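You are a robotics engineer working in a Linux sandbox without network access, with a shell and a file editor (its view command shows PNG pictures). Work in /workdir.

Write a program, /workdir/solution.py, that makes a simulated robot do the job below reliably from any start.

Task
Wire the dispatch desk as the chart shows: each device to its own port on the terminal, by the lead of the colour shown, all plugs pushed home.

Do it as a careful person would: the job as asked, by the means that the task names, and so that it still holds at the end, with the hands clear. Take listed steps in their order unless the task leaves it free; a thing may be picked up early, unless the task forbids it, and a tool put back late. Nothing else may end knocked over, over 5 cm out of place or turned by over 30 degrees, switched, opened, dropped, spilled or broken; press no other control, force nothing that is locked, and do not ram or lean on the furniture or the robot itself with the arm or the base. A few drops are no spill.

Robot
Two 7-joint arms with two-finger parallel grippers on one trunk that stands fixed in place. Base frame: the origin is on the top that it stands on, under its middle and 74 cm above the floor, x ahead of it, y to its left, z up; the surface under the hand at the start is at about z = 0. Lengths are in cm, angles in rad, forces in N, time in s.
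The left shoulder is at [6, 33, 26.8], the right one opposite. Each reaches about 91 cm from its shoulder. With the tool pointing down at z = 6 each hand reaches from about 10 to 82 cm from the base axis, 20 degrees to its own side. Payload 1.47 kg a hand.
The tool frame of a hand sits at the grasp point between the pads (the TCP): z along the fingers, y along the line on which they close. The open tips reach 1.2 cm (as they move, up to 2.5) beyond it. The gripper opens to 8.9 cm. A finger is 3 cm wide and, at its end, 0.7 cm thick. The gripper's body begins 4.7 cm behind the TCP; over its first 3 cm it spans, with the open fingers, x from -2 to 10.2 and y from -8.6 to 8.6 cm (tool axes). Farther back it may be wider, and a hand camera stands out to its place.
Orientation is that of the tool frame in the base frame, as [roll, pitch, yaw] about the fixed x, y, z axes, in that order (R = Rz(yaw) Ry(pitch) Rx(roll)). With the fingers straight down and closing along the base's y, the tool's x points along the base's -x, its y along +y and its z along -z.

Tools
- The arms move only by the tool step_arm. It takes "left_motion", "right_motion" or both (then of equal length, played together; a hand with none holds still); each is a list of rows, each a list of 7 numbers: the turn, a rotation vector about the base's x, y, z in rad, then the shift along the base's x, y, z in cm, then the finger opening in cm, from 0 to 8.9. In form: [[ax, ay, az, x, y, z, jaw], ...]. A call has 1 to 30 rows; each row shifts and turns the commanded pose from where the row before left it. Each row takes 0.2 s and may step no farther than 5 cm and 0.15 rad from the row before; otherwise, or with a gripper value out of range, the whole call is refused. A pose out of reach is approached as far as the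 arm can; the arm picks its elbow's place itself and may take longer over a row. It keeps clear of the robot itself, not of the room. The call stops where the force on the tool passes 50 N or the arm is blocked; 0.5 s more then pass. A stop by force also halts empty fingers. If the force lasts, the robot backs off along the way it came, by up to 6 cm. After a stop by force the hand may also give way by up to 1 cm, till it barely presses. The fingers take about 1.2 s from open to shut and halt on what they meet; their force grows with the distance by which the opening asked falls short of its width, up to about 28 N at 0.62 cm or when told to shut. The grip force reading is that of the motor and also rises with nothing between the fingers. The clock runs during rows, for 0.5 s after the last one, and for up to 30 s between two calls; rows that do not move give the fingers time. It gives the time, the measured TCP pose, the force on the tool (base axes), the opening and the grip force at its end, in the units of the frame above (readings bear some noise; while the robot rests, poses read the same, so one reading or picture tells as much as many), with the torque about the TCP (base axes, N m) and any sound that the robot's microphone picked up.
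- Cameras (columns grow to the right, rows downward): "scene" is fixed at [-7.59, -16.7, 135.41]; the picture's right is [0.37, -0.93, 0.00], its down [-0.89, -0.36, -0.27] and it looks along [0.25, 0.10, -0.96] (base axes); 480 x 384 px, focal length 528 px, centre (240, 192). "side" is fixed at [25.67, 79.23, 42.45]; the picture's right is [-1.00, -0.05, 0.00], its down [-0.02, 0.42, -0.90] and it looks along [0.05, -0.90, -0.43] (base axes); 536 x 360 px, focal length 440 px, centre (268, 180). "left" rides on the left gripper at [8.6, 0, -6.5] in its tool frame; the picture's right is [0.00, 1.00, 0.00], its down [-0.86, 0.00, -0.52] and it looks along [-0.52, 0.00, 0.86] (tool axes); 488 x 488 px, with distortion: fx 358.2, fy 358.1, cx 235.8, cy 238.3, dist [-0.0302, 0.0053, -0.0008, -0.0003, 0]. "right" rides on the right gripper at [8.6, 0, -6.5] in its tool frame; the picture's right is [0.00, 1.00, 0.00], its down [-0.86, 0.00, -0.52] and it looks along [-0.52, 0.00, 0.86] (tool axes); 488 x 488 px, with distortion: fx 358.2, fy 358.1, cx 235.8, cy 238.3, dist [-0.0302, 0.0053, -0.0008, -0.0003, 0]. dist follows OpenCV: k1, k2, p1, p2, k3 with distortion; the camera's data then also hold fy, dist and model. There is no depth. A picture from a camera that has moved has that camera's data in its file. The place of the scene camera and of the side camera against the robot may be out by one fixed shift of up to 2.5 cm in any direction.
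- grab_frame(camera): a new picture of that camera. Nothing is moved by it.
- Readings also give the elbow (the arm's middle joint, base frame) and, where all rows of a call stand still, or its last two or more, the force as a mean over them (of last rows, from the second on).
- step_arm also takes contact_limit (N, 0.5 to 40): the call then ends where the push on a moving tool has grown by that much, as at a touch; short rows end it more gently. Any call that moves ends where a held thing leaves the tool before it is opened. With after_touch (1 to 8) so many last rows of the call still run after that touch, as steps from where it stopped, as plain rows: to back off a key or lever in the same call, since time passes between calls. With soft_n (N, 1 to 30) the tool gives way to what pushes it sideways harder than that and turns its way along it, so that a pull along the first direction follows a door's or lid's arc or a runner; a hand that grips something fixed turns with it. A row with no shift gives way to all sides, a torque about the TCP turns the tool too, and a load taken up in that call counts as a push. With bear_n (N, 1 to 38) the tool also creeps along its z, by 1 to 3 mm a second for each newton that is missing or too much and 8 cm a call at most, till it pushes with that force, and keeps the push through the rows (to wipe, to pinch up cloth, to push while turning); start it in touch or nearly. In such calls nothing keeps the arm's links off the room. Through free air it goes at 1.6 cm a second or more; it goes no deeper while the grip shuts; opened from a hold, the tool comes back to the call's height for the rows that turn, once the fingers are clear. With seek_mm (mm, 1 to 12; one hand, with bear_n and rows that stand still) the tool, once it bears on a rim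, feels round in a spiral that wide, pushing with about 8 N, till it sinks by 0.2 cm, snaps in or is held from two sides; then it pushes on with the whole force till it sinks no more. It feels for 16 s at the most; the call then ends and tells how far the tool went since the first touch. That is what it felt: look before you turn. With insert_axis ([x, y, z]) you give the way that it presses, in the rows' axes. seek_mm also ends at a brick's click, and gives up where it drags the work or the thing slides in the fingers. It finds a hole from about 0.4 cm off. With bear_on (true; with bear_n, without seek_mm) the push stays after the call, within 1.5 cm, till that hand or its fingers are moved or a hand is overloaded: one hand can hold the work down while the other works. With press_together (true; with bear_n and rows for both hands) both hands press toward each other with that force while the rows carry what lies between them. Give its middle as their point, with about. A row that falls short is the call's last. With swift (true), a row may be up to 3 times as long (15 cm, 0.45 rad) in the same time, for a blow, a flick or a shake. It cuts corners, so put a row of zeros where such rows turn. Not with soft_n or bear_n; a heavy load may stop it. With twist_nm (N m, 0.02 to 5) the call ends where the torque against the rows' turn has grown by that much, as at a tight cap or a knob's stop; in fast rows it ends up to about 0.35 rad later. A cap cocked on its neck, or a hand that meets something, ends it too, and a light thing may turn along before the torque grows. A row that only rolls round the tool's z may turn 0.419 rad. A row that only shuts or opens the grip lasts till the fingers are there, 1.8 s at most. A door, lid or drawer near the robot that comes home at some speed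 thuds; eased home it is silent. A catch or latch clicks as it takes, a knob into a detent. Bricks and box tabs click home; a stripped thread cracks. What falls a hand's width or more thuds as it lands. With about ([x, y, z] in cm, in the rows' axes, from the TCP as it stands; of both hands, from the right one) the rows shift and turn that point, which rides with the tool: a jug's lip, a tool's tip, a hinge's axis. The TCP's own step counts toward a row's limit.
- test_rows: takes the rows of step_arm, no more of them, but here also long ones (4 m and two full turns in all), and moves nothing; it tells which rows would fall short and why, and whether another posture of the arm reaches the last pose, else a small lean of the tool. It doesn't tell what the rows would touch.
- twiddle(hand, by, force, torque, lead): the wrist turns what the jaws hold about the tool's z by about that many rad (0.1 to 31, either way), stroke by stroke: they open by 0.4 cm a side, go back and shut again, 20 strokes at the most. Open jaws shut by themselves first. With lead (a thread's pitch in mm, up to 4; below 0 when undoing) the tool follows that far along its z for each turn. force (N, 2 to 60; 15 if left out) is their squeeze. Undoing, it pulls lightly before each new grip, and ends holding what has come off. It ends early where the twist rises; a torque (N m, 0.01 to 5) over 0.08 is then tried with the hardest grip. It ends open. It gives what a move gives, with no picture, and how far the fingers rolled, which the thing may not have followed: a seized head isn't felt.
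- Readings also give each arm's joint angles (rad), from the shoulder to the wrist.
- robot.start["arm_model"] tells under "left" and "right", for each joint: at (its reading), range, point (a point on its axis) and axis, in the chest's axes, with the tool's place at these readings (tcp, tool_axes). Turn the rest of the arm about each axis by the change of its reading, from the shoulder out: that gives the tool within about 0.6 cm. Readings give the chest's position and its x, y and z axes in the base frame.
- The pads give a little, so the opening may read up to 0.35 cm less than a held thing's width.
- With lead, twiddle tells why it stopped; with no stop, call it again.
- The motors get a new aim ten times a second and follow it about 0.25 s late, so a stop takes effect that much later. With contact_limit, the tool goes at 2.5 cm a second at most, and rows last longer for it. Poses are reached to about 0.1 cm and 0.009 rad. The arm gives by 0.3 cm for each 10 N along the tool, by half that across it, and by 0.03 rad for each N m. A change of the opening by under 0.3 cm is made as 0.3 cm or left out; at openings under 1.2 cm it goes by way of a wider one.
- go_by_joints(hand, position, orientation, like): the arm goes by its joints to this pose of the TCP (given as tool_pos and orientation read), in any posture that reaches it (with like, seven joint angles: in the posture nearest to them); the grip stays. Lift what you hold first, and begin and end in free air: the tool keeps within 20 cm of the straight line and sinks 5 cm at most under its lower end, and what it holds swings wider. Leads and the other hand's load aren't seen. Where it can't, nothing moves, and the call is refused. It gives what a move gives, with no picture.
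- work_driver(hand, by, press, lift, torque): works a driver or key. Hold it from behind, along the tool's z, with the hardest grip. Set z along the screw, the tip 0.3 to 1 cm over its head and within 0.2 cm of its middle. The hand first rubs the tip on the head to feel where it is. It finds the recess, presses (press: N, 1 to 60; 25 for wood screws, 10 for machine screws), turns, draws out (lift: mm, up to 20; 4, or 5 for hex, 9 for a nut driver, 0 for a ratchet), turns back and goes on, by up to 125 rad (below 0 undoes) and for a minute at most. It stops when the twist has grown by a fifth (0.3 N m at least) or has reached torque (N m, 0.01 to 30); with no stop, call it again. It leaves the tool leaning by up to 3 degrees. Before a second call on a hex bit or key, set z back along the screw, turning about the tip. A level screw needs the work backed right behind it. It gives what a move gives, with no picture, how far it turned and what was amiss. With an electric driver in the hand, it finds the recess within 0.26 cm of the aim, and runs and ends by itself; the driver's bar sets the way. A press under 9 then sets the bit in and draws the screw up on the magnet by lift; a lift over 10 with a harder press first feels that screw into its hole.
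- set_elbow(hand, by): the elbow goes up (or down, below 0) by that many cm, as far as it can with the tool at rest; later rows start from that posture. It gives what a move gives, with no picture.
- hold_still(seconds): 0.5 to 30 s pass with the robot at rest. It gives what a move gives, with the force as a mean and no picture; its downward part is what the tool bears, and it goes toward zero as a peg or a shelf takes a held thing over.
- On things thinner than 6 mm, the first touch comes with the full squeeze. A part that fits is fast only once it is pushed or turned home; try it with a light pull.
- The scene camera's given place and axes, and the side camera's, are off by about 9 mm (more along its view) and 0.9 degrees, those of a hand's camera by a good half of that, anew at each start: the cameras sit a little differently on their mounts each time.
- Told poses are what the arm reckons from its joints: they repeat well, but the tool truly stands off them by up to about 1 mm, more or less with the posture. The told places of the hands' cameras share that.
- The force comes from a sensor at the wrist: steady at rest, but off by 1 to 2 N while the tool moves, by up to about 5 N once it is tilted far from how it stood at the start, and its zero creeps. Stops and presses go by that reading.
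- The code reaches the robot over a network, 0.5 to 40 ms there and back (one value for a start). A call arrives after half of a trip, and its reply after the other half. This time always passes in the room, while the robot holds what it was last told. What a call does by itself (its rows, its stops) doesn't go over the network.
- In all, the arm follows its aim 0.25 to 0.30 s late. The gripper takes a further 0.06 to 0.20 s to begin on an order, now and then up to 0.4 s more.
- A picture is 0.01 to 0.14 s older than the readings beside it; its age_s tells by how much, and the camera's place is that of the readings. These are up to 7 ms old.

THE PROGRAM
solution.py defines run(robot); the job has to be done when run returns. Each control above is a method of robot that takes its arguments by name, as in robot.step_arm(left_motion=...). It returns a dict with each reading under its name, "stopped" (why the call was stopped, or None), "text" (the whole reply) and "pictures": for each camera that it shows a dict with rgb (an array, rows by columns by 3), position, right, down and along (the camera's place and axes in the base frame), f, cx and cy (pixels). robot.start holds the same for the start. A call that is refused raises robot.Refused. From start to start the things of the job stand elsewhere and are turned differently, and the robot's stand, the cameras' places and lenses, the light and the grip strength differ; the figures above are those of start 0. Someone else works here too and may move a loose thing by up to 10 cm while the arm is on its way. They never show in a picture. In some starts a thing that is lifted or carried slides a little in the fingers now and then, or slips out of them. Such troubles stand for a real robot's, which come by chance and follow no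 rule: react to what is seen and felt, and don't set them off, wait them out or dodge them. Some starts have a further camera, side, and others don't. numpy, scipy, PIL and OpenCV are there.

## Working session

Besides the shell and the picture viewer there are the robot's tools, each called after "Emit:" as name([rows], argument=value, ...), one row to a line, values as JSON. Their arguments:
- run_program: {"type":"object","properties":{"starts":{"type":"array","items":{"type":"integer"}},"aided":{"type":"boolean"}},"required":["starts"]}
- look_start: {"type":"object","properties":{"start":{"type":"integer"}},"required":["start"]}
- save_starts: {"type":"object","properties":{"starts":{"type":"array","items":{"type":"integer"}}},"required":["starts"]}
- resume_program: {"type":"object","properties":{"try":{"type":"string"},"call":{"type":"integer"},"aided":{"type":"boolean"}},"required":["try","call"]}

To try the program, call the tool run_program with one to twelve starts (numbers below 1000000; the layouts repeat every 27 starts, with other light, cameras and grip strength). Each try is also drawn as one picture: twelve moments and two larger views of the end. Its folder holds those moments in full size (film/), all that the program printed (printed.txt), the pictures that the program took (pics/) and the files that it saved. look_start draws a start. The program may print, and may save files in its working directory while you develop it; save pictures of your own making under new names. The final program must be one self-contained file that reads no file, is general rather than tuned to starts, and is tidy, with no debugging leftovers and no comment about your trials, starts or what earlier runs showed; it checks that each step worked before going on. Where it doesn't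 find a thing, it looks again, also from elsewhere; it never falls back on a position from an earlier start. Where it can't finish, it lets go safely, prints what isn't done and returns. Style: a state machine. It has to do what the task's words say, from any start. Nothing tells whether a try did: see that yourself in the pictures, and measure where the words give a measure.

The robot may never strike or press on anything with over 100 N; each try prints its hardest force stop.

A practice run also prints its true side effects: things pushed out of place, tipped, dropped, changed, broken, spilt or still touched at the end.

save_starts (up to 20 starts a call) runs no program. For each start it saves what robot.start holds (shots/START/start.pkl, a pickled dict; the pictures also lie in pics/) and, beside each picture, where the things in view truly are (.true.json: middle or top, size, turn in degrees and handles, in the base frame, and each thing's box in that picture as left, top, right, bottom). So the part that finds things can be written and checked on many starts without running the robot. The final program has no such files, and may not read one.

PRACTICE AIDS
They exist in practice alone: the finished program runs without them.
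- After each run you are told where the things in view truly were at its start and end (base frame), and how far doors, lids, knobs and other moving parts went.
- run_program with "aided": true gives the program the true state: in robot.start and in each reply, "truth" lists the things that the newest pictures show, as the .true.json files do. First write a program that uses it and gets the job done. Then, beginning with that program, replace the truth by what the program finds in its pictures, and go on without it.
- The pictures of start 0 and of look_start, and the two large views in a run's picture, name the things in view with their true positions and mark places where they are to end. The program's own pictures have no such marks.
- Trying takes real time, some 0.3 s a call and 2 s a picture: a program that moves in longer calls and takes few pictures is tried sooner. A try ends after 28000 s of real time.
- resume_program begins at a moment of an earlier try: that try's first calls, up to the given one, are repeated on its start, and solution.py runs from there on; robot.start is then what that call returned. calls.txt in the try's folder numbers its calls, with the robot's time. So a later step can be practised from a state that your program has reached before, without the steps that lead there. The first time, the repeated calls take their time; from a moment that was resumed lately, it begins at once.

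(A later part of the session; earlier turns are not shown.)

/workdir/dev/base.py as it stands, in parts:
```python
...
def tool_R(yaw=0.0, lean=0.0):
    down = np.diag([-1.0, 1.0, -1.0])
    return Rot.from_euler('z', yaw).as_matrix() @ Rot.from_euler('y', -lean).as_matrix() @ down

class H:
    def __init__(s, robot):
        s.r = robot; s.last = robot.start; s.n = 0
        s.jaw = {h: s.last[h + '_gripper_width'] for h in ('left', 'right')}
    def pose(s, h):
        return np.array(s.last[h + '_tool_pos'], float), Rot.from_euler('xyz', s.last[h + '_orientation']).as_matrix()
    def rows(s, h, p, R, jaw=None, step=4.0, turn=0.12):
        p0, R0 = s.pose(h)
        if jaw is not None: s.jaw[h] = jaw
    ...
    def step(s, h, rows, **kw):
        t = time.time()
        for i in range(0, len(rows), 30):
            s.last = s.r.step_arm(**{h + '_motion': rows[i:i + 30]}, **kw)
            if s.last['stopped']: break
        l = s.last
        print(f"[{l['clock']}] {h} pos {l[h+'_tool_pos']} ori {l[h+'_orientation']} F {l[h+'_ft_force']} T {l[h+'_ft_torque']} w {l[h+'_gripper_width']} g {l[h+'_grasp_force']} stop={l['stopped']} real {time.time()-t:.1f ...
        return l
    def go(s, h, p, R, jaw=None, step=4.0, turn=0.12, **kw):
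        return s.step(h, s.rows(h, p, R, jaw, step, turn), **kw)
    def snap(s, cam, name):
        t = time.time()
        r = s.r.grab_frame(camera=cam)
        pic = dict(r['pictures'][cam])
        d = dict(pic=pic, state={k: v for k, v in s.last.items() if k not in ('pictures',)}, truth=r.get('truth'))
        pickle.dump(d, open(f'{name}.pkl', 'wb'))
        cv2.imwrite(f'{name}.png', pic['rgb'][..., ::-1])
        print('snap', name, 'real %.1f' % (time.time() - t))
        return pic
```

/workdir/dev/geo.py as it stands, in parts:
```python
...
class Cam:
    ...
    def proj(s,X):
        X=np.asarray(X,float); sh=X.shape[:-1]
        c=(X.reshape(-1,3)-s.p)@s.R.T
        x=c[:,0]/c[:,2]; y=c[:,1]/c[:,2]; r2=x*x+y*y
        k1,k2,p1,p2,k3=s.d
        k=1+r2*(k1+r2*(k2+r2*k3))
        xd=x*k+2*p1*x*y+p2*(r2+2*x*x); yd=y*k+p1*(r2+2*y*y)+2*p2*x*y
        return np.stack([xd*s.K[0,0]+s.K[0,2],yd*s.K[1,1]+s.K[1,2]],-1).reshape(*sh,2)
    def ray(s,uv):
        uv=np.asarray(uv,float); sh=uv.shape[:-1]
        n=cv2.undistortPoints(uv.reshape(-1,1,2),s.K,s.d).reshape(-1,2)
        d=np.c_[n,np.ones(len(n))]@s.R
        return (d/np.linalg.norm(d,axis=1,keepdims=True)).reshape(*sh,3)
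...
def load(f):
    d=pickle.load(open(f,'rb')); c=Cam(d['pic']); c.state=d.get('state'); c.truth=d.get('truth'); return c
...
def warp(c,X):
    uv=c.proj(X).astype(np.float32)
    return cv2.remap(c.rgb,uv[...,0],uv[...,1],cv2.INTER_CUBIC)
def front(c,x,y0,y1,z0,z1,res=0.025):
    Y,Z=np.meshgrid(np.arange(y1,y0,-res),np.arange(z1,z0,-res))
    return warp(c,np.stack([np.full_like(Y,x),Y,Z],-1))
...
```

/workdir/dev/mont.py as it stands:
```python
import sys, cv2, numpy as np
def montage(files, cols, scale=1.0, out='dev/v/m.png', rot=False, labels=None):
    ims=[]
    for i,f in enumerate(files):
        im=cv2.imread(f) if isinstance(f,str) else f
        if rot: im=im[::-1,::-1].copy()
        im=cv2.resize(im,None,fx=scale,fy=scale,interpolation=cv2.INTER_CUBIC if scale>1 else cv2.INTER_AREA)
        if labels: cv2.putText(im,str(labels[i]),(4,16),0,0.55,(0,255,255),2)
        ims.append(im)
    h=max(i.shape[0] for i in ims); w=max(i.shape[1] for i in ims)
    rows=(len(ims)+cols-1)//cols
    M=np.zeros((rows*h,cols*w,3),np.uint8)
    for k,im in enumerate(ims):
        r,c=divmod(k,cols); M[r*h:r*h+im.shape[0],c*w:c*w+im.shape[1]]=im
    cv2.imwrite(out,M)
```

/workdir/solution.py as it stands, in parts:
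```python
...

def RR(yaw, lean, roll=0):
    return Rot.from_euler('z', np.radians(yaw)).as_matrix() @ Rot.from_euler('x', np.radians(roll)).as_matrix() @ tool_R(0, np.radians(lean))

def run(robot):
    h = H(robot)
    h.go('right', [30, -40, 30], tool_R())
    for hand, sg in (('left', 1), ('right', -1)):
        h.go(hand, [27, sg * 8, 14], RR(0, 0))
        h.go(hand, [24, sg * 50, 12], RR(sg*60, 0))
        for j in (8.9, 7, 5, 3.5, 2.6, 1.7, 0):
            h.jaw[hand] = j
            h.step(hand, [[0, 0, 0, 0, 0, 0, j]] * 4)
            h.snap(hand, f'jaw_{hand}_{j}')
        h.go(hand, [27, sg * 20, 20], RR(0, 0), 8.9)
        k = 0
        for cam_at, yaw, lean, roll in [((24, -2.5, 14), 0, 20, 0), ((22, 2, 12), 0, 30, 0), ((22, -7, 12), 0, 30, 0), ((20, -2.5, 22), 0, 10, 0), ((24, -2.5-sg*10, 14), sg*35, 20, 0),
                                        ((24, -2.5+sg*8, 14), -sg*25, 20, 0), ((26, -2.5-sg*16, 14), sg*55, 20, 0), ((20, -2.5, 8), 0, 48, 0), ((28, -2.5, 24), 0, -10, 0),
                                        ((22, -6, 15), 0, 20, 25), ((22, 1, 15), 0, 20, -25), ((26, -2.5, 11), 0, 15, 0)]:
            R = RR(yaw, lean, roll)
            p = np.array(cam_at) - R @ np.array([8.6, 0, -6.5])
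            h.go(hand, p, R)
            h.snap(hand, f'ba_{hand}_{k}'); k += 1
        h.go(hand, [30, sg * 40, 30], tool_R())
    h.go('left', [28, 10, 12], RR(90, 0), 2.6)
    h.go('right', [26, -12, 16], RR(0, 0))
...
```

View /workdir/dev/v/a.png

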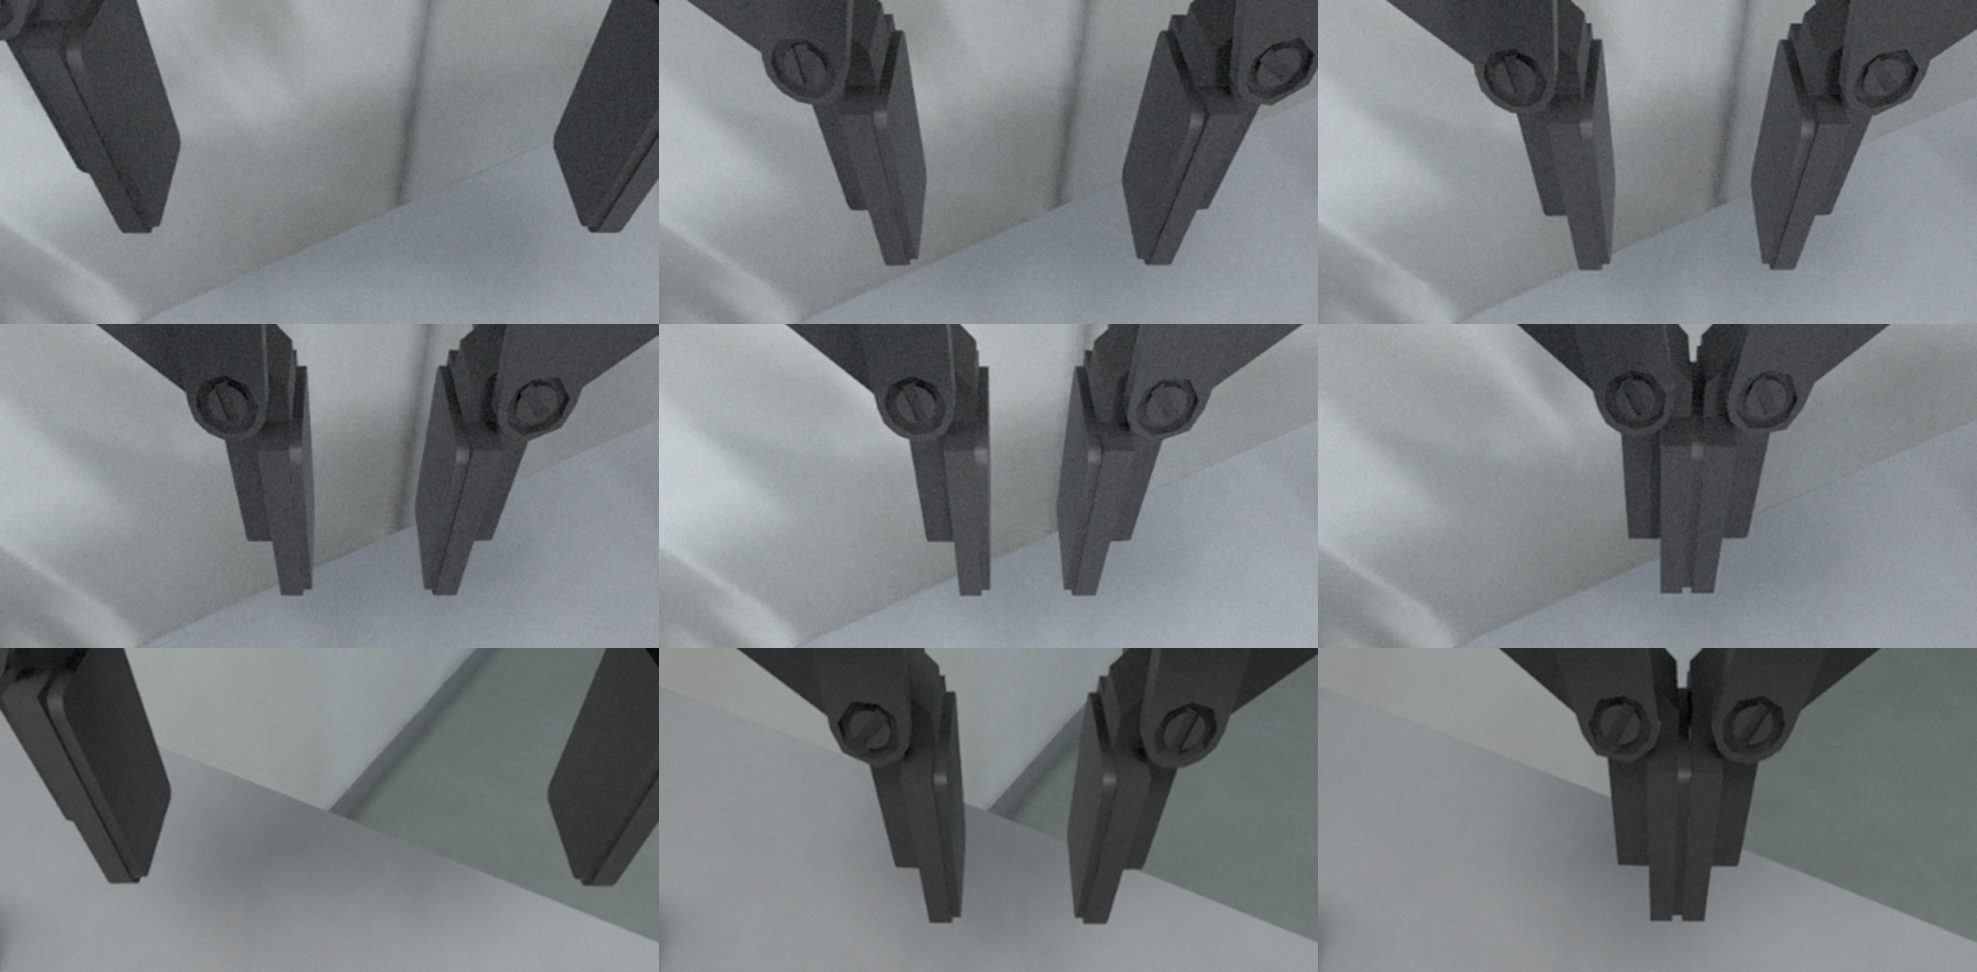

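View /workdir/dev/v/b.png

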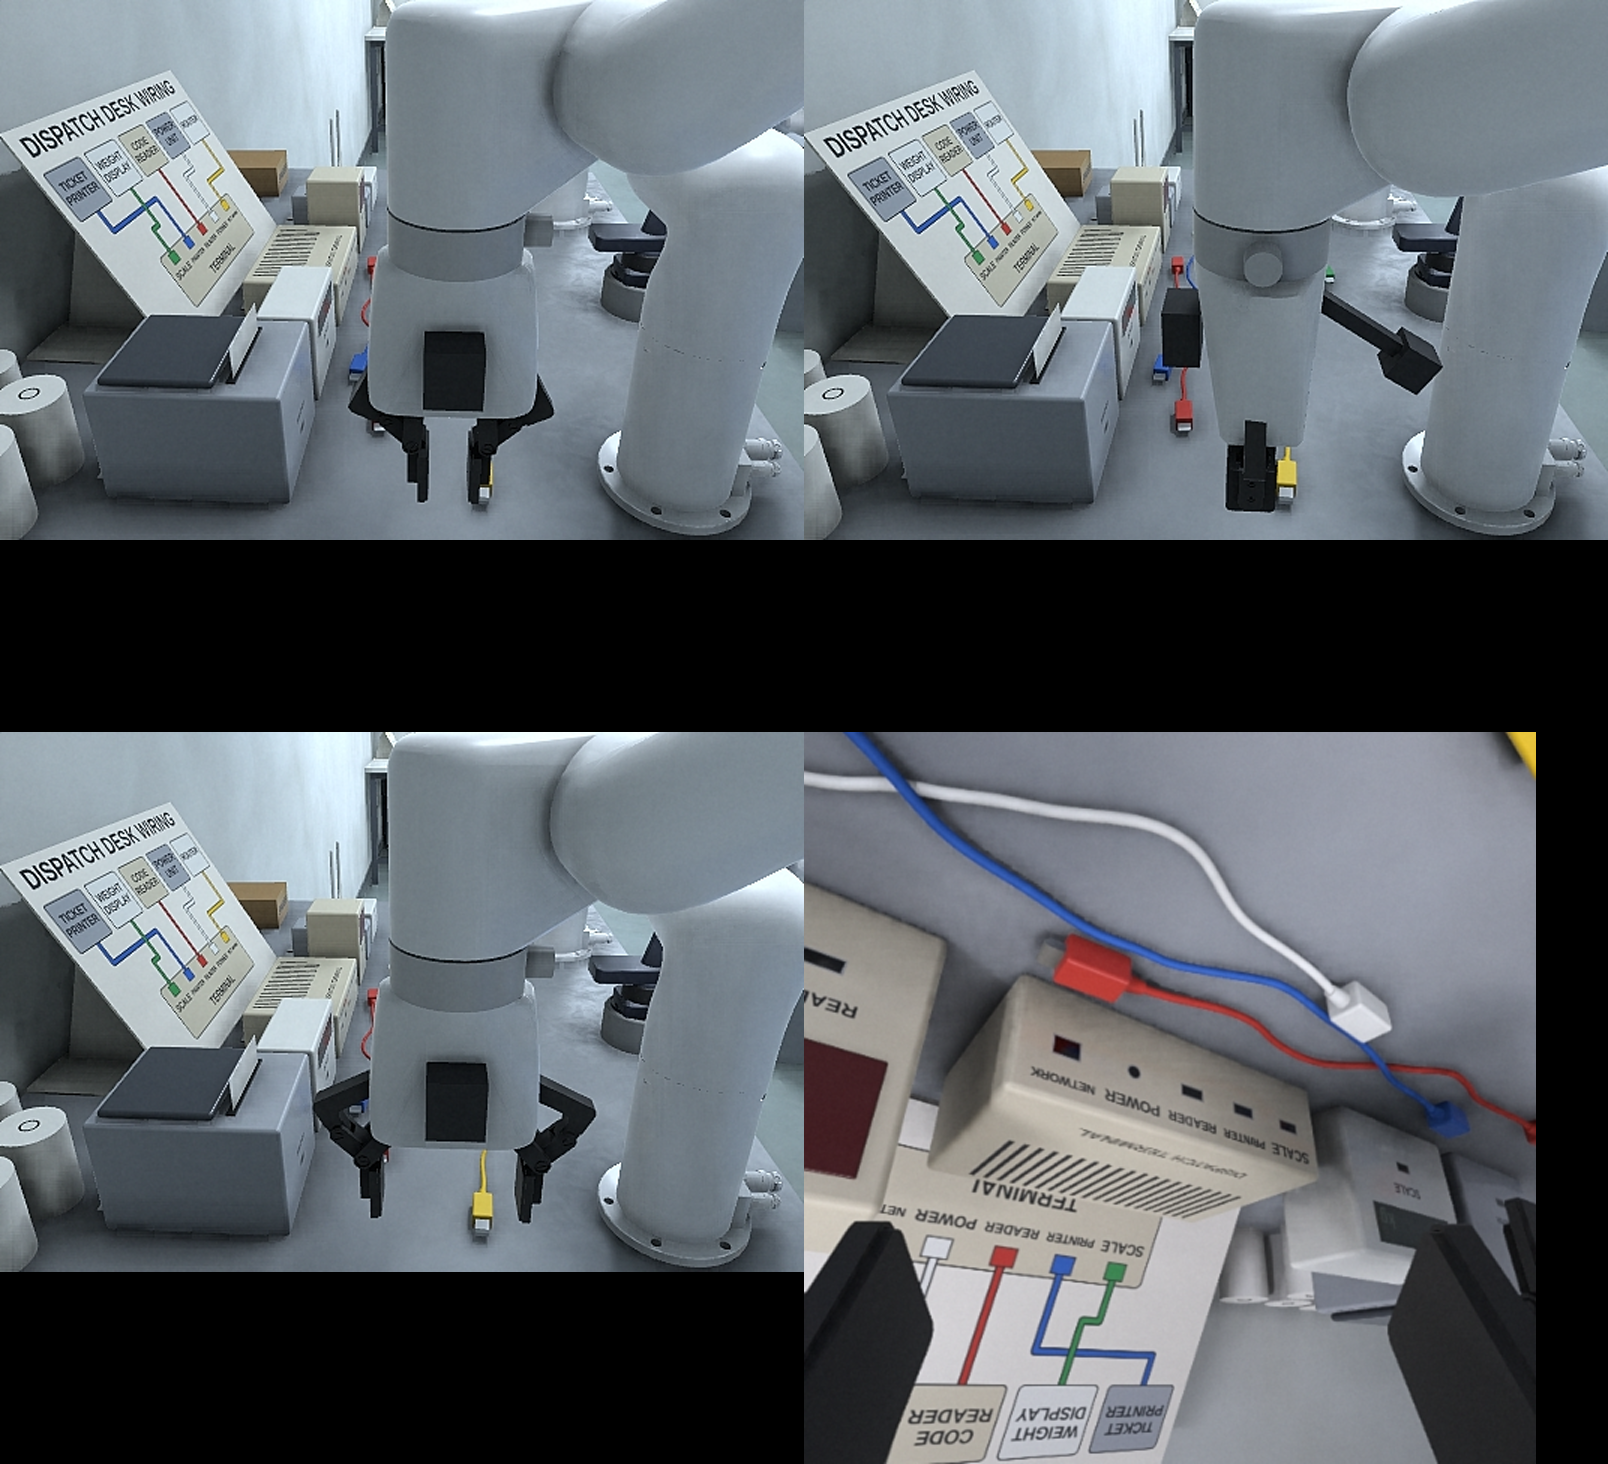

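```bash
cd /workdir; cat > dev/ba.py <<'E'
import sys; sys.path.insert(0,'/workdir/dev')
from geo import *
from scipy.optimize import least_squares
from scipy.spatial.transform import Rotation as Rot
import copy
CP=np.array([8.6,0,-6.5])
def toolpose(c,hand):
    s=c.state; return np.array(s[hand+'_tool_pos']),Rot.from_euler('xyz',s[hand+'_orientation']).as_matrix()
def corr(c,x):
    d=copy.copy(c); d.p=c.p+c.R.T@x[:3]; d.R=Rot.from_rotvec(x[3:6]).as_matrix().T@c.R
    if len(x)>6:
        d.K=c.K.copy(); d.K[0,0]*=1+x[6]; d.K[1,1]*=1+x[6]
    if len(x)>7:
        d.K[0,2]+=x[7]; d.K[1,2]+=x[8]; d.d=c.d.copy(); d.d[0]+=x[9]
    return d
def sockets(c):
    """centres of the five terminal sockets"""
    g=cv2.cvtColor(c.rgb,cv2.COLOR_RGB2GRAY)
def pairs(cs):
    # features on the rectified front plane
    sift=cv2.SIFT_create(contrastThreshold=0.02)
    F=[]
    for c in cs:
        out=[]
        for kind in ('front','top'):
            res=0.04
            if kind=='front':
                A,B=np.meshgrid(np.arange(24,-32,-res),np.arange(7,1.5,-res)); X=np.stack([np.full_like(A,39.),A,B],-1)
            else:
                A,B=np.meshgrid(np.arange(8,-14,-res),np.arange(52,40,-res)); X=np.stack([B,A,np.full_like(A,6.5)],-1)
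            im=warp(c,X); g=cv2.cvtColor(im,cv2.COLOR_RGB2GRAY)
            m=cv2.erode((cv2.blur(g,(25,25))>55).astype(np.uint8),np.ones((25,25),np.uint8))
            k,d=sift.detectAndCompute(g,m)
            if d is None: out.append((np.zeros((0,3)),np.zeros((0,128),np.float32))); continue
            pt=np.array([q.pt for q in k],np.float32)
            P=cv2.remap(X.astype(np.float32),pt[:,:1].copy(),pt[:,1:].copy(),cv2.INTER_LINEAR)[:,0]
            out.append((P.astype(float),d))
        F.append(out)
    M=[]
    for i in range(len(cs)):
        for j in range(i):
            for s in range(1):
                (Pi,di),(Pj,dj)=F[i][s],F[j][s]
                if len(di)<5 or len(dj)<5: continue
                D=np.linalg.norm(di[:,None]-dj[None],axis=2); D[np.linalg.norm(Pi[:,None]-Pj[None],axis=2)>2.0]=1e4
                o=np.argsort(D,1); a=np.arange(len(D)); ok=(D[a,o[:,0]]<0.6*D[a,o[:,1]])&(D[a,o[:,0]]<220)
                if ok.sum()>=6: M.append((i,j,cs[i].proj(Pi[ok]),cs[j].proj(Pj[o[ok,0]])))
    return M
def solve(cs,M,n):
    def res(x):
        cc=[corr(c,np.r_[x[2:]]) for c in cs]; r=[]
        nrm=np.array([1,x[1],0])
        for i,j,a,b in M:
            P=[]
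            for c,uv in ((cc[i],a),(cc[j],b)):
                d=c.ray(uv); t=(x[0]-c.p@nrm)/(d@nrm); P.append(c.p+d*t[:,None])
            r.append((P[0]-P[1])[:,1:].ravel())
        return np.concatenate(r)
    x=np.r_[39,0,np.zeros(n)]
    for fs in (0.3,0.08,0.04):
        s=least_squares(res,x,loss='cauchy',f_scale=fs,x_scale='jac'); x=s.x
    return x,np.median(abs(s.fun)),len(s.fun)
if __name__=='__main__':
    out={}
    for st in (0,27,54):
        for hand in ('left','right'):
            cs=[load(f'/workdir/runs/004_start{st}/ba_{hand}_{k}.pkl') for k in range(12)]
            p,R=toolpose(cs[0],hand)
            M=pairs(cs)
            for n in (6,7):
                x,m,N=solve(cs,M,n)
                print(st,hand,np.round(x[:5],3),np.round(np.degrees(x[5:8]),2),np.round(x[8:],4),round(m,4),N,len(M))
                out[st,hand,n]=x
        print(np.round(R.T@(cs[0].p-p),3),np.round(cs[0].R@R,4),cs[0].K.ravel(),cs[0].d)
    pickle.dump(out,open('/workdir/dev/ba.pkl','wb'))
E
time python3 dev/ba.py
```

```text
0 left [ 3.9037e+01 -1.0000e-03  7.1300e-01 -1.3000e-02  1.4600e-01] [-0.14 -0.12  0.19] [] 0.0167 11920 66
0 left [ 3.9037e+01 -1.0000e-03  7.1400e-01 -1.6000e-02  1.2600e-01] [-0.15 -0.12  0.19] [0.0012] 0.0168 11920 66
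0 right [ 3.9001e+01  3.0000e-03 -1.8000e-01 -2.5000e-02  1.1750e+00] [-0.03  0.47 -0.43] [] 0.0257 14962 66
0 right [ 3.9001e+01  3.0000e-03 -1.8000e-01 -2.1000e-02  1.1980e+00] [-0.01  0.47 -0.43] [-0.0014] 0.0255 14962 66
[ 8.627  0.02  -6.479] [[-1.000e-03  1.000e+00 -1.000e-04]
 [-8.563e-01 -9.000e-04 -5.164e-01]
 [-5.164e-01 -4.000e-04  8.563e-01]] [358.2   0.  235.8   0.  358.1 238.3   0.    0.    1. ] [-0.0302  0.0053 -0.0008 -0.0003  0.    ]
27 left [ 3.9051e+01 -1.0000e-03 -2.1700e-01  3.5900e-01  6.3800e-01] [-0.04  0.22 -0.33] [] 0.0167 13968 66
27 left [ 3.9051e+01 -1.0000e-03 -2.1700e-01  3.6100e-01  6.5200e-01] [-0.03  0.22 -0.33] [-0.0008] 0.0167 13968 66
27 right [ 3.9005e+01 -1.0000e-03  3.8700e-01  4.0000e-02  2.5800e-01] [-0.39  0.31 -0.3 ] [] 0.0122 11488 66
27 right [ 3.9005e+01 -1.0000e-03  3.8700e-01  4.1000e-02  2.6300e-01] [-0.39  0.31 -0.3 ] [-0.0003] 0.0122 11488 66
[ 8.617 -0.027 -6.486] [[-2.000e-04  1.000e+00 -1.300e-03]
 [-8.556e-01 -8.000e-04 -5.177e-01]
 [-5.177e-01  1.000e-03  8.555e-01]] [358.2   0.  235.8   0.  358.1 238.3   0.    0.    1. ] [-0.0302  0.0053 -0.0008 -0.0003  0.    ]
54 left [ 3.9002e+01  3.0000e-03  2.9100e-01  1.5800e-01 -2.5000e-01] [-0.34 -0.4   0.02] [] 0.0231 13834 66
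54 left [ 3.9002e+01  2.0000e-03  2.9100e-01  1.5600e-01 -2.7100e-01] [-0.35 -0.4   0.02] [0.0012] 0.0231 13834 66
54 right [ 3.8981e+01 -6.0000e-03  5.3900e-01 -4.4600e-01  2.8900e-01] [0.06 0.08 0.28] [] 0.0214 12738 66
54 right [ 3.898e+01 -6.000e-03  5.390e-01 -4.420e-01  3.150e-01] [0.08 0.08 0.28] [-0.0016] 0.0214 12738 66
[ 8.636e+00  3.000e-03 -6.494e+00] [[ 9.000e-04  1.000e+00 -1.300e-03]
 [-8.564e-01  0.000e+00 -5.163e-01]
 [-5.163e-01  1.600e-03  8.564e-01]] [358.2   0.  235.8   0.  358.1 238.3   0.    0.    1. ] [-0.0302  0.0053 -0.0008 -0.0003  0.    ]
real	0m25.342s
user	0m37.162s
sys	0m3.375s
```

```bash
cd /workdir; cat > dev/finger.py <<'E'
import sys; sys.path.insert(0,'/workdir/dev')
from ba import *
from scipy.ndimage import map_coordinates, gaussian_filter
BA=pickle.load(open('/workdir/dev/ba.pkl','rb'))
s_,c_=0.5168,0.8561
R0=np.array([[0,1,0],[-c_,0,-s_],[-s_,0,c_]]); R0/=np.linalg.norm(R0,axis=1,keepdims=True)
P0=np.array([8.62,0,-6.49])
def toolcam(c,x):
    d=copy.copy(c); d.p=P0.copy(); d.R=R0.copy(); return corr(d,x)
def tipz(w): return 5.5*np.sqrt(1-((w/2-0.9)/5.5)**2)-5.5+2.45
if __name__=='__main__':
    A=[];B=[]
    for st in (0,27,54):
        for hand in ('left','right'):
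            for k in range(12):
                c=load(f'/workdir/runs/004_start{st}/ba_{hand}_{k}.pkl'); p,R=toolpose(c,hand)
                A.append(R.T@(c.p-p)); B.append(c.R@R)
    print(np.mean(A,0),np.std(A,0),np.mean(B,0),np.std(B,0))
    c=toolcam(load('/workdir/runs/004_start0/jaw_left_5.pkl'),BA[0,'left',6][2:]); w=c.state['left_gripper_width']
    f=lambda u,v:(487-((u-659+.5)/1.35-.5),487-((v+.5)/1.35-.5))
    for name,a,b in [('tip outer',(887,264),(1170,264)),('tip inner',(910,264),(1146,264)),('pad near',(918,258),(1138,258)),('far',(926,182),(1122,180)),('far top',(905,32),(1160,32)),('rib out',(848,209),(1208,209)),('rib in',(868,209),(1195,209))]:
        m=copy.copy(c); S=np.diag([1,-1,1.]); m.p=S@c.p; m.R=c.R@S
        X=tri([c,m],[f(*a),f(*b)]); print(name,np.round([X[0],abs(X[1])-w/2,X[2]-tipz(w)],3))
E
python3 dev/finger.py
```

```text
[ 8.59774634e+00 -6.27253190e-03 -6.51640853e+00] [0.033252   0.02930016 0.02841868] [[ 1.43824781e-04  9.99998933e-01  2.70758873e-05]
 [-8.56235565e-01  1.37560960e-04 -5.16584140e-01]
 [-5.16583782e-01  5.09967609e-05  8.56235375e-01]] [[1.03323083e-03 1.08974265e-06 1.02221034e-03]
 [4.51427172e-04 8.36746343e-04 7.48623538e-04]
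 [7.48903236e-04 1.18837304e-03 4.51396211e-04]]
tip outer [ 1.536  0.685 -0.128]
tip inner [1.404 0.204 0.033]
pad near [ 1.286  0.02  -0.037]
far [-1.443  0.06   0.09 ]
far top [-1.409e+00  1.000e-03 -3.666e+00]
rib out [ 0.444  1.578 -0.753]
rib in [ 1.244  0.836 -1.522]
```

```bash
cd /workdir; cat > dev/finger2.py <<'E'
from finger import *
# each edge: axis, point (with dummy along axis), range
EDGES=[(1,[1.45,0,0.0],(0.3,0.58),[0,0,1]),(0,[0,0,-0.03],(-1.1,1.0),[0,-1,1]),(2,[-1.45,0,0],(-3.3,-0.4),[0,-1,0]),(2,[1.55,.69,0],(-1.2,-0.4),[0,1,0]),
       (1,[0.6,0,-0.9],(1.15,1.38),[0,0,1]),(2,[0.6,1.5,0],(-2.0,-1.1),[0,1,0])]
def pts(edges,w,dz=0):
    P=[];T=[];N=[];I=[]
    for sg in (1,-1):
        for k,(ax,p,(a,b),n) in enumerate(edges):
            for t in np.linspace(a,b,max(4,int((b-a)/0.12))):
                q=np.array(p,float); q[ax]=t; q[1]+=w/2; q[2]+=tipz(w)+dz; d=np.eye(3)[ax]; S=np.array([1,sg,1])
                P.append(q*S); T.append(d*S); N.append(np.array(n)*S); I.append(k)
    return np.array(P),np.array(T),np.array(N),np.array(I)
def measure(c,P,T,N,rng=5):
    g=gaussian_filter(c.rgb.astype(float).mean(2),0.7)
    uv=c.proj(P); t=c.proj(P+0.01*T)-uv; t/=np.linalg.norm(t,axis=1,keepdims=True); n=np.c_[-t[:,1],t[:,0]]
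    n*=np.sign(np.sum(n*(c.proj(P+0.01*N)-uv),1))[:,None]
    s=np.arange(-rng,rng+.01,0.25); Q=uv[:,None]+s[None,:,None]*n[:,None]
    v=map_coordinates(g,[Q[...,1],Q[...,0]],order=3,mode='nearest'); d=np.gradient(v,axis=1)
    k=np.clip(d.argmax(1),2,len(s)-3); a=np.arange(len(k)); den=d[a,k-2]-2*d[a,k]+d[a,k+2]
    off=s[k]+0.5*0.5*(d[a,k-2]-d[a,k+2])/np.minimum(den,-1e-6)
    ok=(d[a,k]>2)&(uv.min(1)>rng+1)&(uv.max(1)<486-rng)&(k>2)&(k<len(s)-3)
    return uv+off[:,None]*n,n,ok
if __name__=='__main__':
    keys=[(st,h) for st in (0,27,54) for h in ('left','right')]; W=(8.9,7,5,3.5)
    data=[(i,load(f'/workdir/runs/004_start{st}/jaw_{h}_{j}.pkl'),h) for i,(st,h) in enumerate(keys) for j in W]
    def unpack(x):
        E=[]
        for k,(ax,p,r,n) in enumerate(EDGES):
            p=np.array(p,float); p[[a for a in range(3) if a!=ax]]+=x[2*k:2*k+2]; E.append((ax,p,r,n))
        return E,x[12:48].reshape(6,6),x[48:48+len(data)],x[-4:]
    x=np.zeros(48+len(data)+4)
    for it in range(3):
        E,dc,dw,dz=unpack(x); obs=[]
        for m,(i,c,h) in enumerate(data):
            tc=toolcam(c,BA[keys[i]+(6,)][2:]+dc[i]); P,T,N,I=pts(E,c.state[h+'_gripper_width']+dw[m],dz[m%4]); obs.append(measure(tc,P,T,N,7 if it==0 else 3)+(I,))
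        def res(x):
            E,dc,dw,dz=unpack(x); r=[]
            for m,(i,c,h) in enumerate(data):
                tc=toolcam(c,BA[keys[i]+(6,)][2:]+dc[i]); P,T,N,I=pts(E,c.state[h+'_gripper_width']+dw[m],dz[m%4]); q,n,ok,_=obs[m]
                r.append(np.sum((tc.proj(P)-q)*n,1)[ok])
            r=np.concatenate(r); r=np.sign(r)*np.sqrt(2*.25*np.log1p(r*r/.25/2))
            return np.r_[r,(dc[:,:3]/0.04).ravel(),(dc[:,3:]/0.001).ravel(),dw/0.04,x[:12]/0.5,dz/np.array([.05,.05,.001,.05])]
        s=least_squares(res,x,max_nfev=8); x=s.x
        print(it,np.sqrt(np.mean(s.fun**2)))
    E,dc,dw,dz=unpack(x)
    for e in E: print(e[0],np.round(e[1],3),e[2])
    print(np.round(dc[:,:3],3),np.round(np.degrees(dc[:,3:]),3),np.round(dw.reshape(6,4),3),dz)
    for k in range(6):
        rr=[]
        for m,(i,c,h) in enumerate(data):
            tc=toolcam(c,BA[keys[i]+(6,)][2:]+dc[i]); P,T,N,I=pts(E,c.state[h+'_gripper_width']+dw[m],dz[m%4]); q,n,ok,_=obs[m]
            rr.append(np.sum((tc.proj(P)-q)*n,1)[ok&(I==k)])
        print(k,[round(float(np.sqrt(np.mean(np.concatenate(rr[j::4])**2))),2) for j in range(4)])
E
cd dev; time python3 finger2.py
```

```text
0 0.18784671891817412
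1 0.17383257704863633
2 0.17287530949992153
1 [ 1.498  0.    -0.083] (0.3, 0.58)
0 [ 0.     0.012 -0.067] (-1.1, 1.0)
2 [-1.469  0.012  0.   ] (-3.3, -0.4)
2 [1.588 0.706 0.   ] (-1.2, -0.4)
1 [ 0.57   0.    -0.881] (1.15, 1.38)
2 [0.773 1.405 0.   ] (-2.0, -1.1)
[[-0.022  0.019 -0.01 ]
 [ 0.007 -0.023  0.006]
 [ 0.014 -0.004 -0.008]
 [-0.014  0.02  -0.005]
 [-0.043  0.027  0.032]
 [-0.03  -0.039 -0.014]] [[ 0.006  0.001 -0.018]
 [ 0.009 -0.019  0.018]
 [ 0.001 -0.002  0.001]
 [ 0.005 -0.03  -0.037]
 [-0.005 -0.004  0.009]
 [ 0.016 -0.012 -0.114]] [[ 0.013  0.    -0.02   0.008]
 [ 0.008 -0.002 -0.023  0.008]
 [-0.004 -0.024 -0.041  0.02 ]
 [ 0.019 -0.002 -0.024  0.032]
 [ 0.003 -0.018 -0.017  0.003]
 [ 0.028  0.007  0.003  0.02 ]] [-3.86135188e-03 -3.41704038e-04  1.04003532e-06  5.83580432e-04]
0 [0.18, 0.14, 0.13, 0.09]
1 [0.12, 0.11, 0.11, 0.12]
2 [0.11, 0.1, 0.1, 0.14]
3 [0.13, 0.12, 0.14, 0.15]
4 [0.3, 0.72, 0.36, 0.25]
5 [0.43, 0.41, 0.37, 0.34]
real	0m32.534s
user	0m34.553s
sys	0m0.052s
```

```bash
cd /workdir/dev; python3 - <<'E'
from finger import *
from mont import *
d='/workdir/runs/003_start0/'
def L(n):
    h='right' if '_r_' in n else 'left'
    return corr(load(d+n+'.pkl'),BA[0,h,6][2:])
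for n,y in [('front_l_32',32),('front_l_16',16),('front_l_2',2),('front_l_-6',-6),('front_r_-6',-6),('front_r_-19',-19),('front_r_-28',-28),('front_r_-38',-38)]:
    res=0.01
    im=front(L(n),39.0,y-6,y+6,2.4,4.4,res); g=im.max(2).astype(float)
    bg=np.median(g); m=(g<0.72*cv2.blur(g,(301,151))).astype(np.uint8)
    k,lab,st,ce=cv2.connectedComponentsWithStats(m)
    print(n,[(round(y+6-ce[i,0]*res,2),round(4.4-ce[i,1]*res,2),st[i,2]*res,st[i,3]*res) for i in range(1,k) if 2000<st[i,4]<15000])
ims=[]
for n,x,y,z in [('front_l_16',35.4,17.7,1.6),('front_l_16',35.4,17.7,1.05),('front_l_2',31.5,2.5,1.6),('front_l_2',31.5,2.5,0.8),('front_r_-28',30.3,-28.5,1.6),('front_r_-28',30.3,-28.5,1.05),('yellow_back',22.7,34.6,1.6),('front_r_-38',32.6,-35.4,0.8),('front_r_-6',36.4,-9.5,1.6)]:
    im=top(L(n),z,x-2.5,x+2.5,y-4,y+4,0.0125)[...,::-1].copy()
    for k in range(0,9): cv2.line(im,(k*80,0),(k*80,400),(0,255,255),1)
    for k in range(0,5): cv2.line(im,(0,40+k*80),(640,40+k*80),(0,255,255),1)
    cv2.putText(im,f'{n} z={z}',(3,20),0,0.6,(255,255,255),1); ims.append(im)
montage(ims,3,1.0,'v/a.png')
E
```

```text
front_l_32 [(np.float64(31.47), np.float64(3.46), np.float64(1.33), np.float64(0.56))]
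front_l_16 [(np.float64(10.37), np.float64(3.46), np.float64(0.86), np.float64(2.0100000000000002)), (np.float64(16.99), np.float64(3.45), np.float64(1.3800000000000001), np.float64(0.61))]
front_l_2 [(np.float64(7.8), np.float64(3.39), np.float64(0.43), np.float64(2.0100000000000002)), (np.float64(5.16), np.float64(3.48), np.float64(1.35), np.float64(0.59)), (np.float64(1.55), np.float64(3.48), np.float64(1.34), np.float64(0.59)), (np.float64(-2.05), np.float64(3.47), np.float64(1.36), np.float64(0.6))]
front_l_-6 [(np.float64(-11.81), np.float64(3.4), np.float64(0.37), np.float64(2.0100000000000002)), (np.float64(-9.23), np.float64(3.46), np.float64(1.32), np.float64(0.91)), (np.float64(-5.62), np.float64(3.46), np.float64(0.7000000000000001), np.float64(0.6900000000000001)), (np.float64(-2.02), np.float64(3.46), np.float64(1.35), np.float64(0.6))]
front_r_-6 [(np.float64(-11.8), np.float64(3.4), np.float64(0.4), np.float64(2.0100000000000002)), (np.float64(-9.2), np.float64(3.38), np.float64(1.31), np.float64(0.91)), (np.float64(-5.58), np.float64(3.38), np.float64(0.7000000000000001), np.float64(0.7000000000000001)), (np.float64(-1.95), np.float64(3.37), np.float64(1.36), np.float64(0.6))]
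front_r_-19 [(np.float64(-14.12), np.float64(3.53), np.float64(1.92), np.float64(2.0100000000000002)), (np.float64(-18.99), np.float64(3.42), np.float64(1.35), np.float64(0.59))]
front_r_-28 [(np.float64(-29.01), np.float64(3.41), np.float64(0.66), np.float64(0.66))]
front_r_-38 [(np.float64(-39.49), np.float64(3.41), np.float64(1.32), np.float64(0.92))]
```

View /workdir/dev/v/a.png

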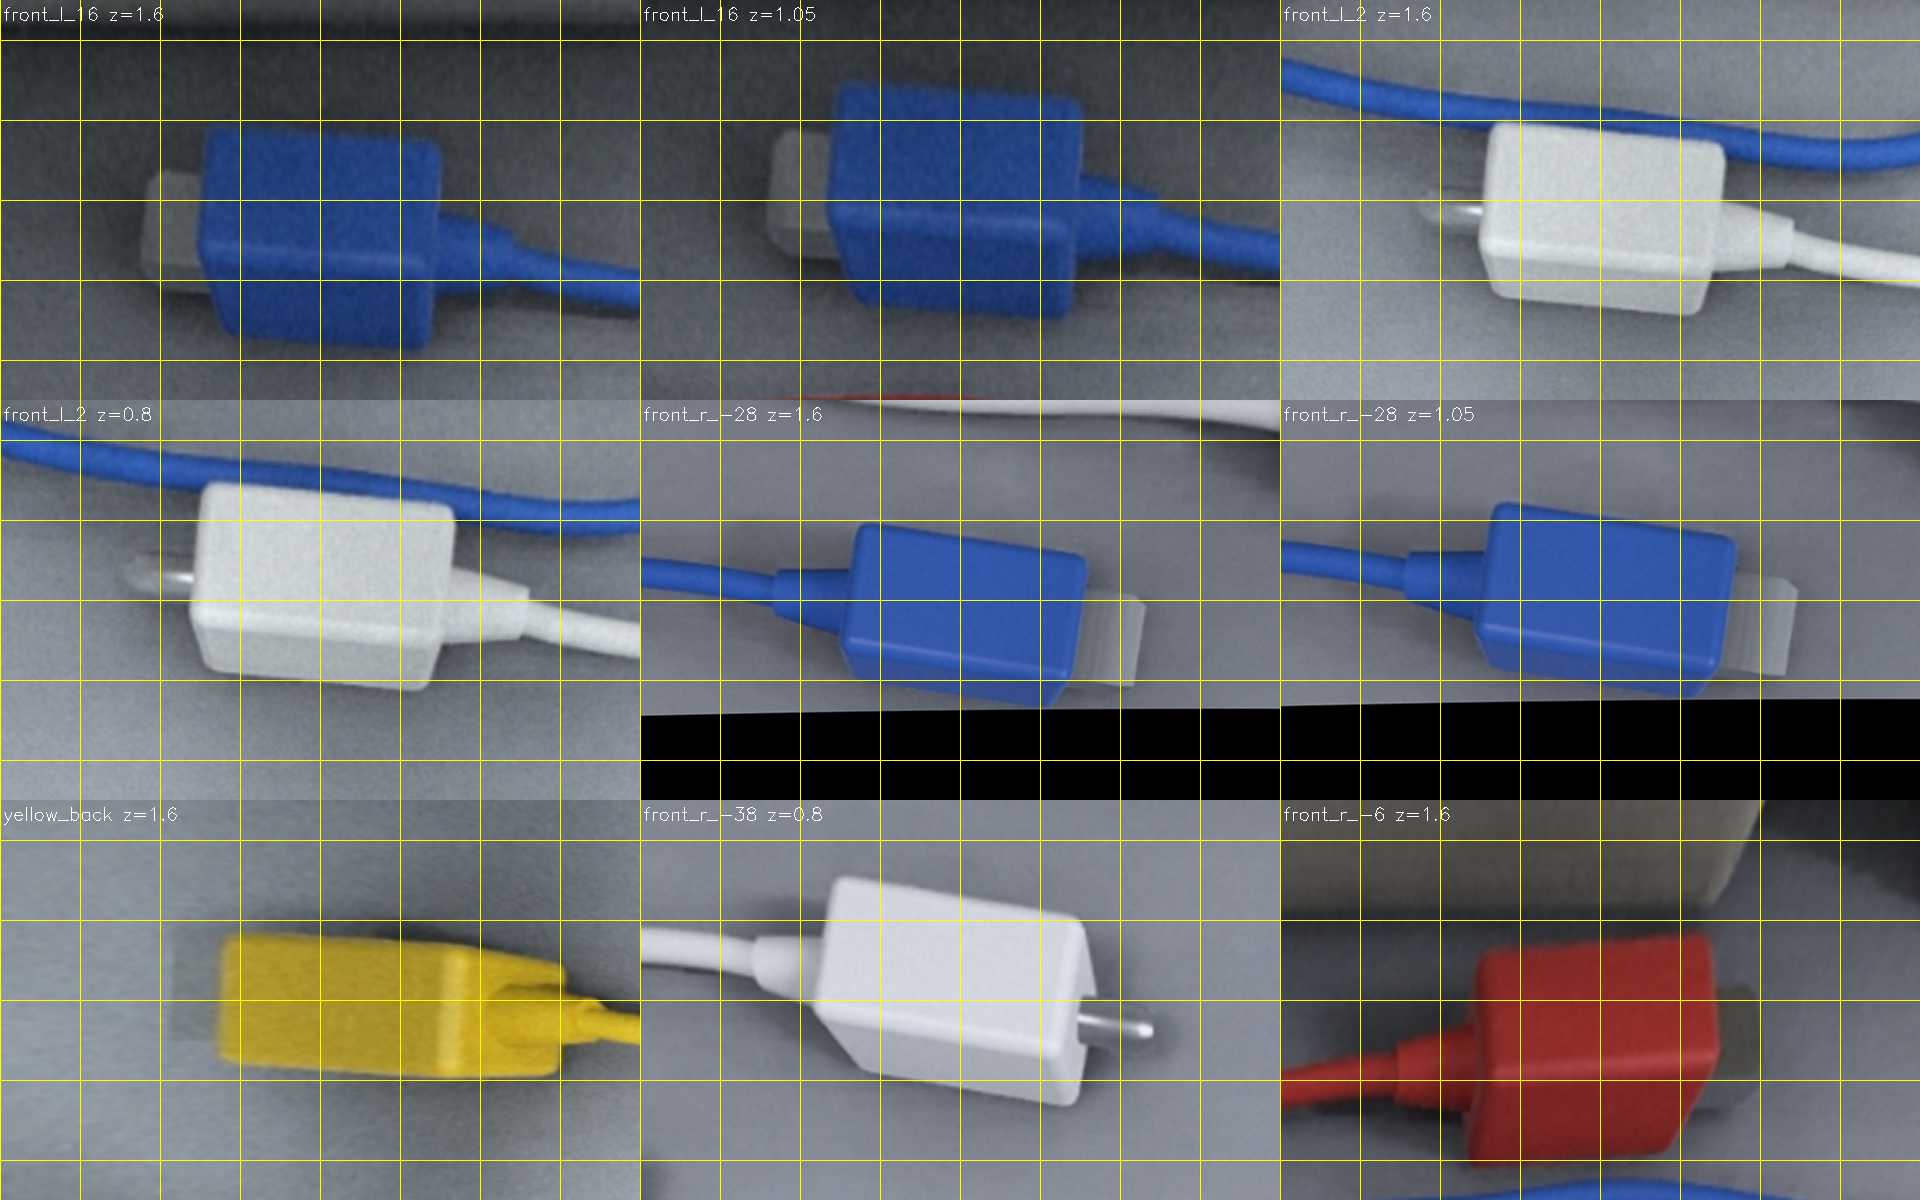

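```bash
cd /workdir; python3 - <<'E'
s=open('dev/base.py').read()
s=s.replace("class H:","LOG=open('log.txt','w',buffering=1)\ndef log(*a): print(*a,file=LOG)\nclass H:")
s=s.replace('print(f"[{l','log(f"[{l').replace("print('snap'","log('snap'")
s=s.replace("        return l\n","        extra=[t for t in l['text'].split('\\n') if not t.startswith(('clock','left_','right_','chest','left joints','right joints'))]\n        if extra: log('    ',extra)\n        return l\n")
s+='''
def RR(yaw, lean, roll=0):
    return Rot.from_euler('z', np.radians(yaw)).as_matrix() @ Rot.from_euler('x', np.radians(roll)).as_matrix() @ tool_R(0, np.radians(lean))
LEAN=12
def tcp_for(c, yaw, lean=LEAN):
    R=RR(yaw,lean); f=np.array([np.cos(np.radians(yaw)),np.sin(np.radians(yaw)),0])
    tip=np.array(c,float)-0.42*f+[0,0,0.1+1.6*np.sin(np.radians(lean))-0.8]
    return tip-2.37*R[:,2],R
def plugs(h,col,cam='scene'):
    t=h.r.grab_frame(camera=cam)['truth']
    out=[x for x in t if x['name']==col+' plug']
    for x in out: log('   truth',{k:v for k,v in x.items() if k!='box'})
    return out
def still(h,hand,n=3,jaw=None,**kw):
    if jaw is not None: h.jaw[hand]=jaw
    return h.step(hand,[[0,0,0,0,0,0,h.jaw[hand]]]*n,**kw)
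def pick(h,hand,c,yaw,name):
    p,R=tcp_for(c,yaw)
    h.go(hand,p+[0,0,12],R,3.0)
    h.go(hand,p+[0,0,3],R); h.snap(hand,name+'_above')
    h.go(hand,p,R,step=1.0,contact_limit=8)
    still(h,hand,1,0.0); still(h,hand,2); h.snap(hand,name+'_grip')
    h.go(hand,p+[0,0,5],R,step=1.5); h.snap(hand,name+'_lift')
'''
open('dev/base.py','w').write(s)
E
cat dev/base.py > solution.py; cat >> solution.py <<'E'

def insert(h,hand,y,nose,name,dy=0,dz=0):
    c=np.array([39-1.5-nose-0.6,y+dy,3.4+dz]); p,R=tcp_for(c,0)
    h.go(hand,p+[-3,0,2],R,step=2); h.go(hand,p,R,step=1); h.go(hand,p,R); h.snap(hand,name+'_pre')
    for k in range(int((nose+1.2)/0.2)):
        r=h.step(hand,[[0,0,0,0.2,0,0,0]]+[[0,0,0,0,0,0,0]]*2)
        if abs(r[hand+'_ft_force'][0])>32: break
    h.snap(hand,name+'_in')
    still(h,hand,1,2.6); h.snap(hand,name+'_open')
    p,R=h.pose(hand); h.go(hand,p+[-0.5,0,8],R,step=1.5); h.snap(hand,name+'_done')

def run(robot):
    h = H(robot)
    h.go('right', [30, -40, 30], tool_R())
    h.go('left', [28, 30, 25], RR(40,0))
    pick(h,'left',[22.7,34.45,0.8],86,'y1')
    p,R=tcp_for([28,10,7],0); h.go('left',p,R,step=2,turn=0.1); plugs(h,'yellow')
    p,R=tcp_for([31,-9.2,7],0); h.go('left',p,R,step=2,turn=0.1); plugs(h,'yellow'); h.snap('side','s1')
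    insert(h,'left',-9.22,1.3,'y1')
    h.go('left', [30, 20, 25], RR(0,0))
    t=plugs(h,'yellow'); h.snap('side','s2')
    t=min(t,key=lambda q:q['centre'][2]); yaw=(t['yaw']+90+180)%360-180
    c=np.array(t['centre'])-0.15*np.array([np.cos(np.radians(yaw)),np.sin(np.radians(yaw)),0])
    h.go('right',[c[0]+3,c[1]-3,20],RR(yaw/2,0))
    pick(h,'right',c,yaw,'y2')
    p,R=tcp_for([27,-25,7],0); h.go('right',p,R,step=2,turn=0.1)
    insert(h,'right',-39.5,1.3,'y2')
    h.go('right', [30, -40, 30], tool_R())
    plugs(h,'yellow'); h.snap('side','s3')
E
```

```text
(no output)
```

Emit:
run_program(starts=[0], aided=true)

```text
start 0: the program ran to its end; ended at 82 s after 75 calls; force stops 0; side effects: none; picture: runs/005_start0/film.png
truly, at the start (base frame, cm): blue lead middle [33.5, -5.5, 0.5]; blue plug middle [35.4, 17.7, 0.8], turned -6.0 degrees; blue plug middle [30.3, -28.5, 0.8], turned 171.0 degrees; green lead middle [17.1, -25.1, 0.3]; green plug middle [14.7, -7.3, 0.8], turned 8.0 degrees; green plug middle [19.5, -42.9, 0.8], turned -172.0 degrees; red lead middle [34.5, 8.3, 0.3]; red plug middle [32.4, 26.0, 0.8], turned 6.0 degrees; red plug middle [36.4, -9.5, 0.8], turned -175.0 degrees; white lead middle [32.3, -16.5, 0.3]; white plug middle [31.5, 2.5, 0.8], turned -6.0 degrees; white plug middle [32.6, -35.4, 0.8], turned 170.0 degrees; yellow lead middle [21.5, 15.0, 0.3]; yellow plug middle [22.7, 34.6, 0.8], turned -4.0 degrees; yellow plug middle [20.2, -4.6, 0.8], turned 176.0 degrees; wiring chart middle [64.2, -3.5, 13.3], turned -92.0 degrees
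truly, at the end (base frame, cm): blue lead middle [33.5, -5.5, 0.5]; blue plug middle [35.4, 17.7, 0.8], turned -6.0 degrees; blue plug middle [30.3, -28.5, 0.8], turned 171.0 degrees; green lead middle [17.1, -25.1, 0.3]; green plug middle [14.7, -7.3, 0.8], turned 8.0 degrees; green plug middle [19.5, -42.9, 0.8], turned -172.0 degrees; red lead middle [34.5, 8.3, 0.3]; red plug middle [32.4, 26.0, 0.8], turned 6.0 degrees; red plug middle [36.4, -9.5, 0.8], turned -175.0 degrees; white lead middle [32.3, -16.5, 0.3]; white plug middle [31.5, 2.5, 0.8], turned -6.0 degrees; white plug middle [32.6, -35.4, 0.8], turned 170.0 degrees; yellow lead middle [21.5, 15.0, 0.3]; yellow plug middle [22.7, 34.6, 0.8], turned -4.0 degrees; yellow plug middle [20.2, -4.6, 0.8], turned 176.0 degrees; ticket roll middle [62.0, 34.0, 4.0], turned -90.0 degrees
```

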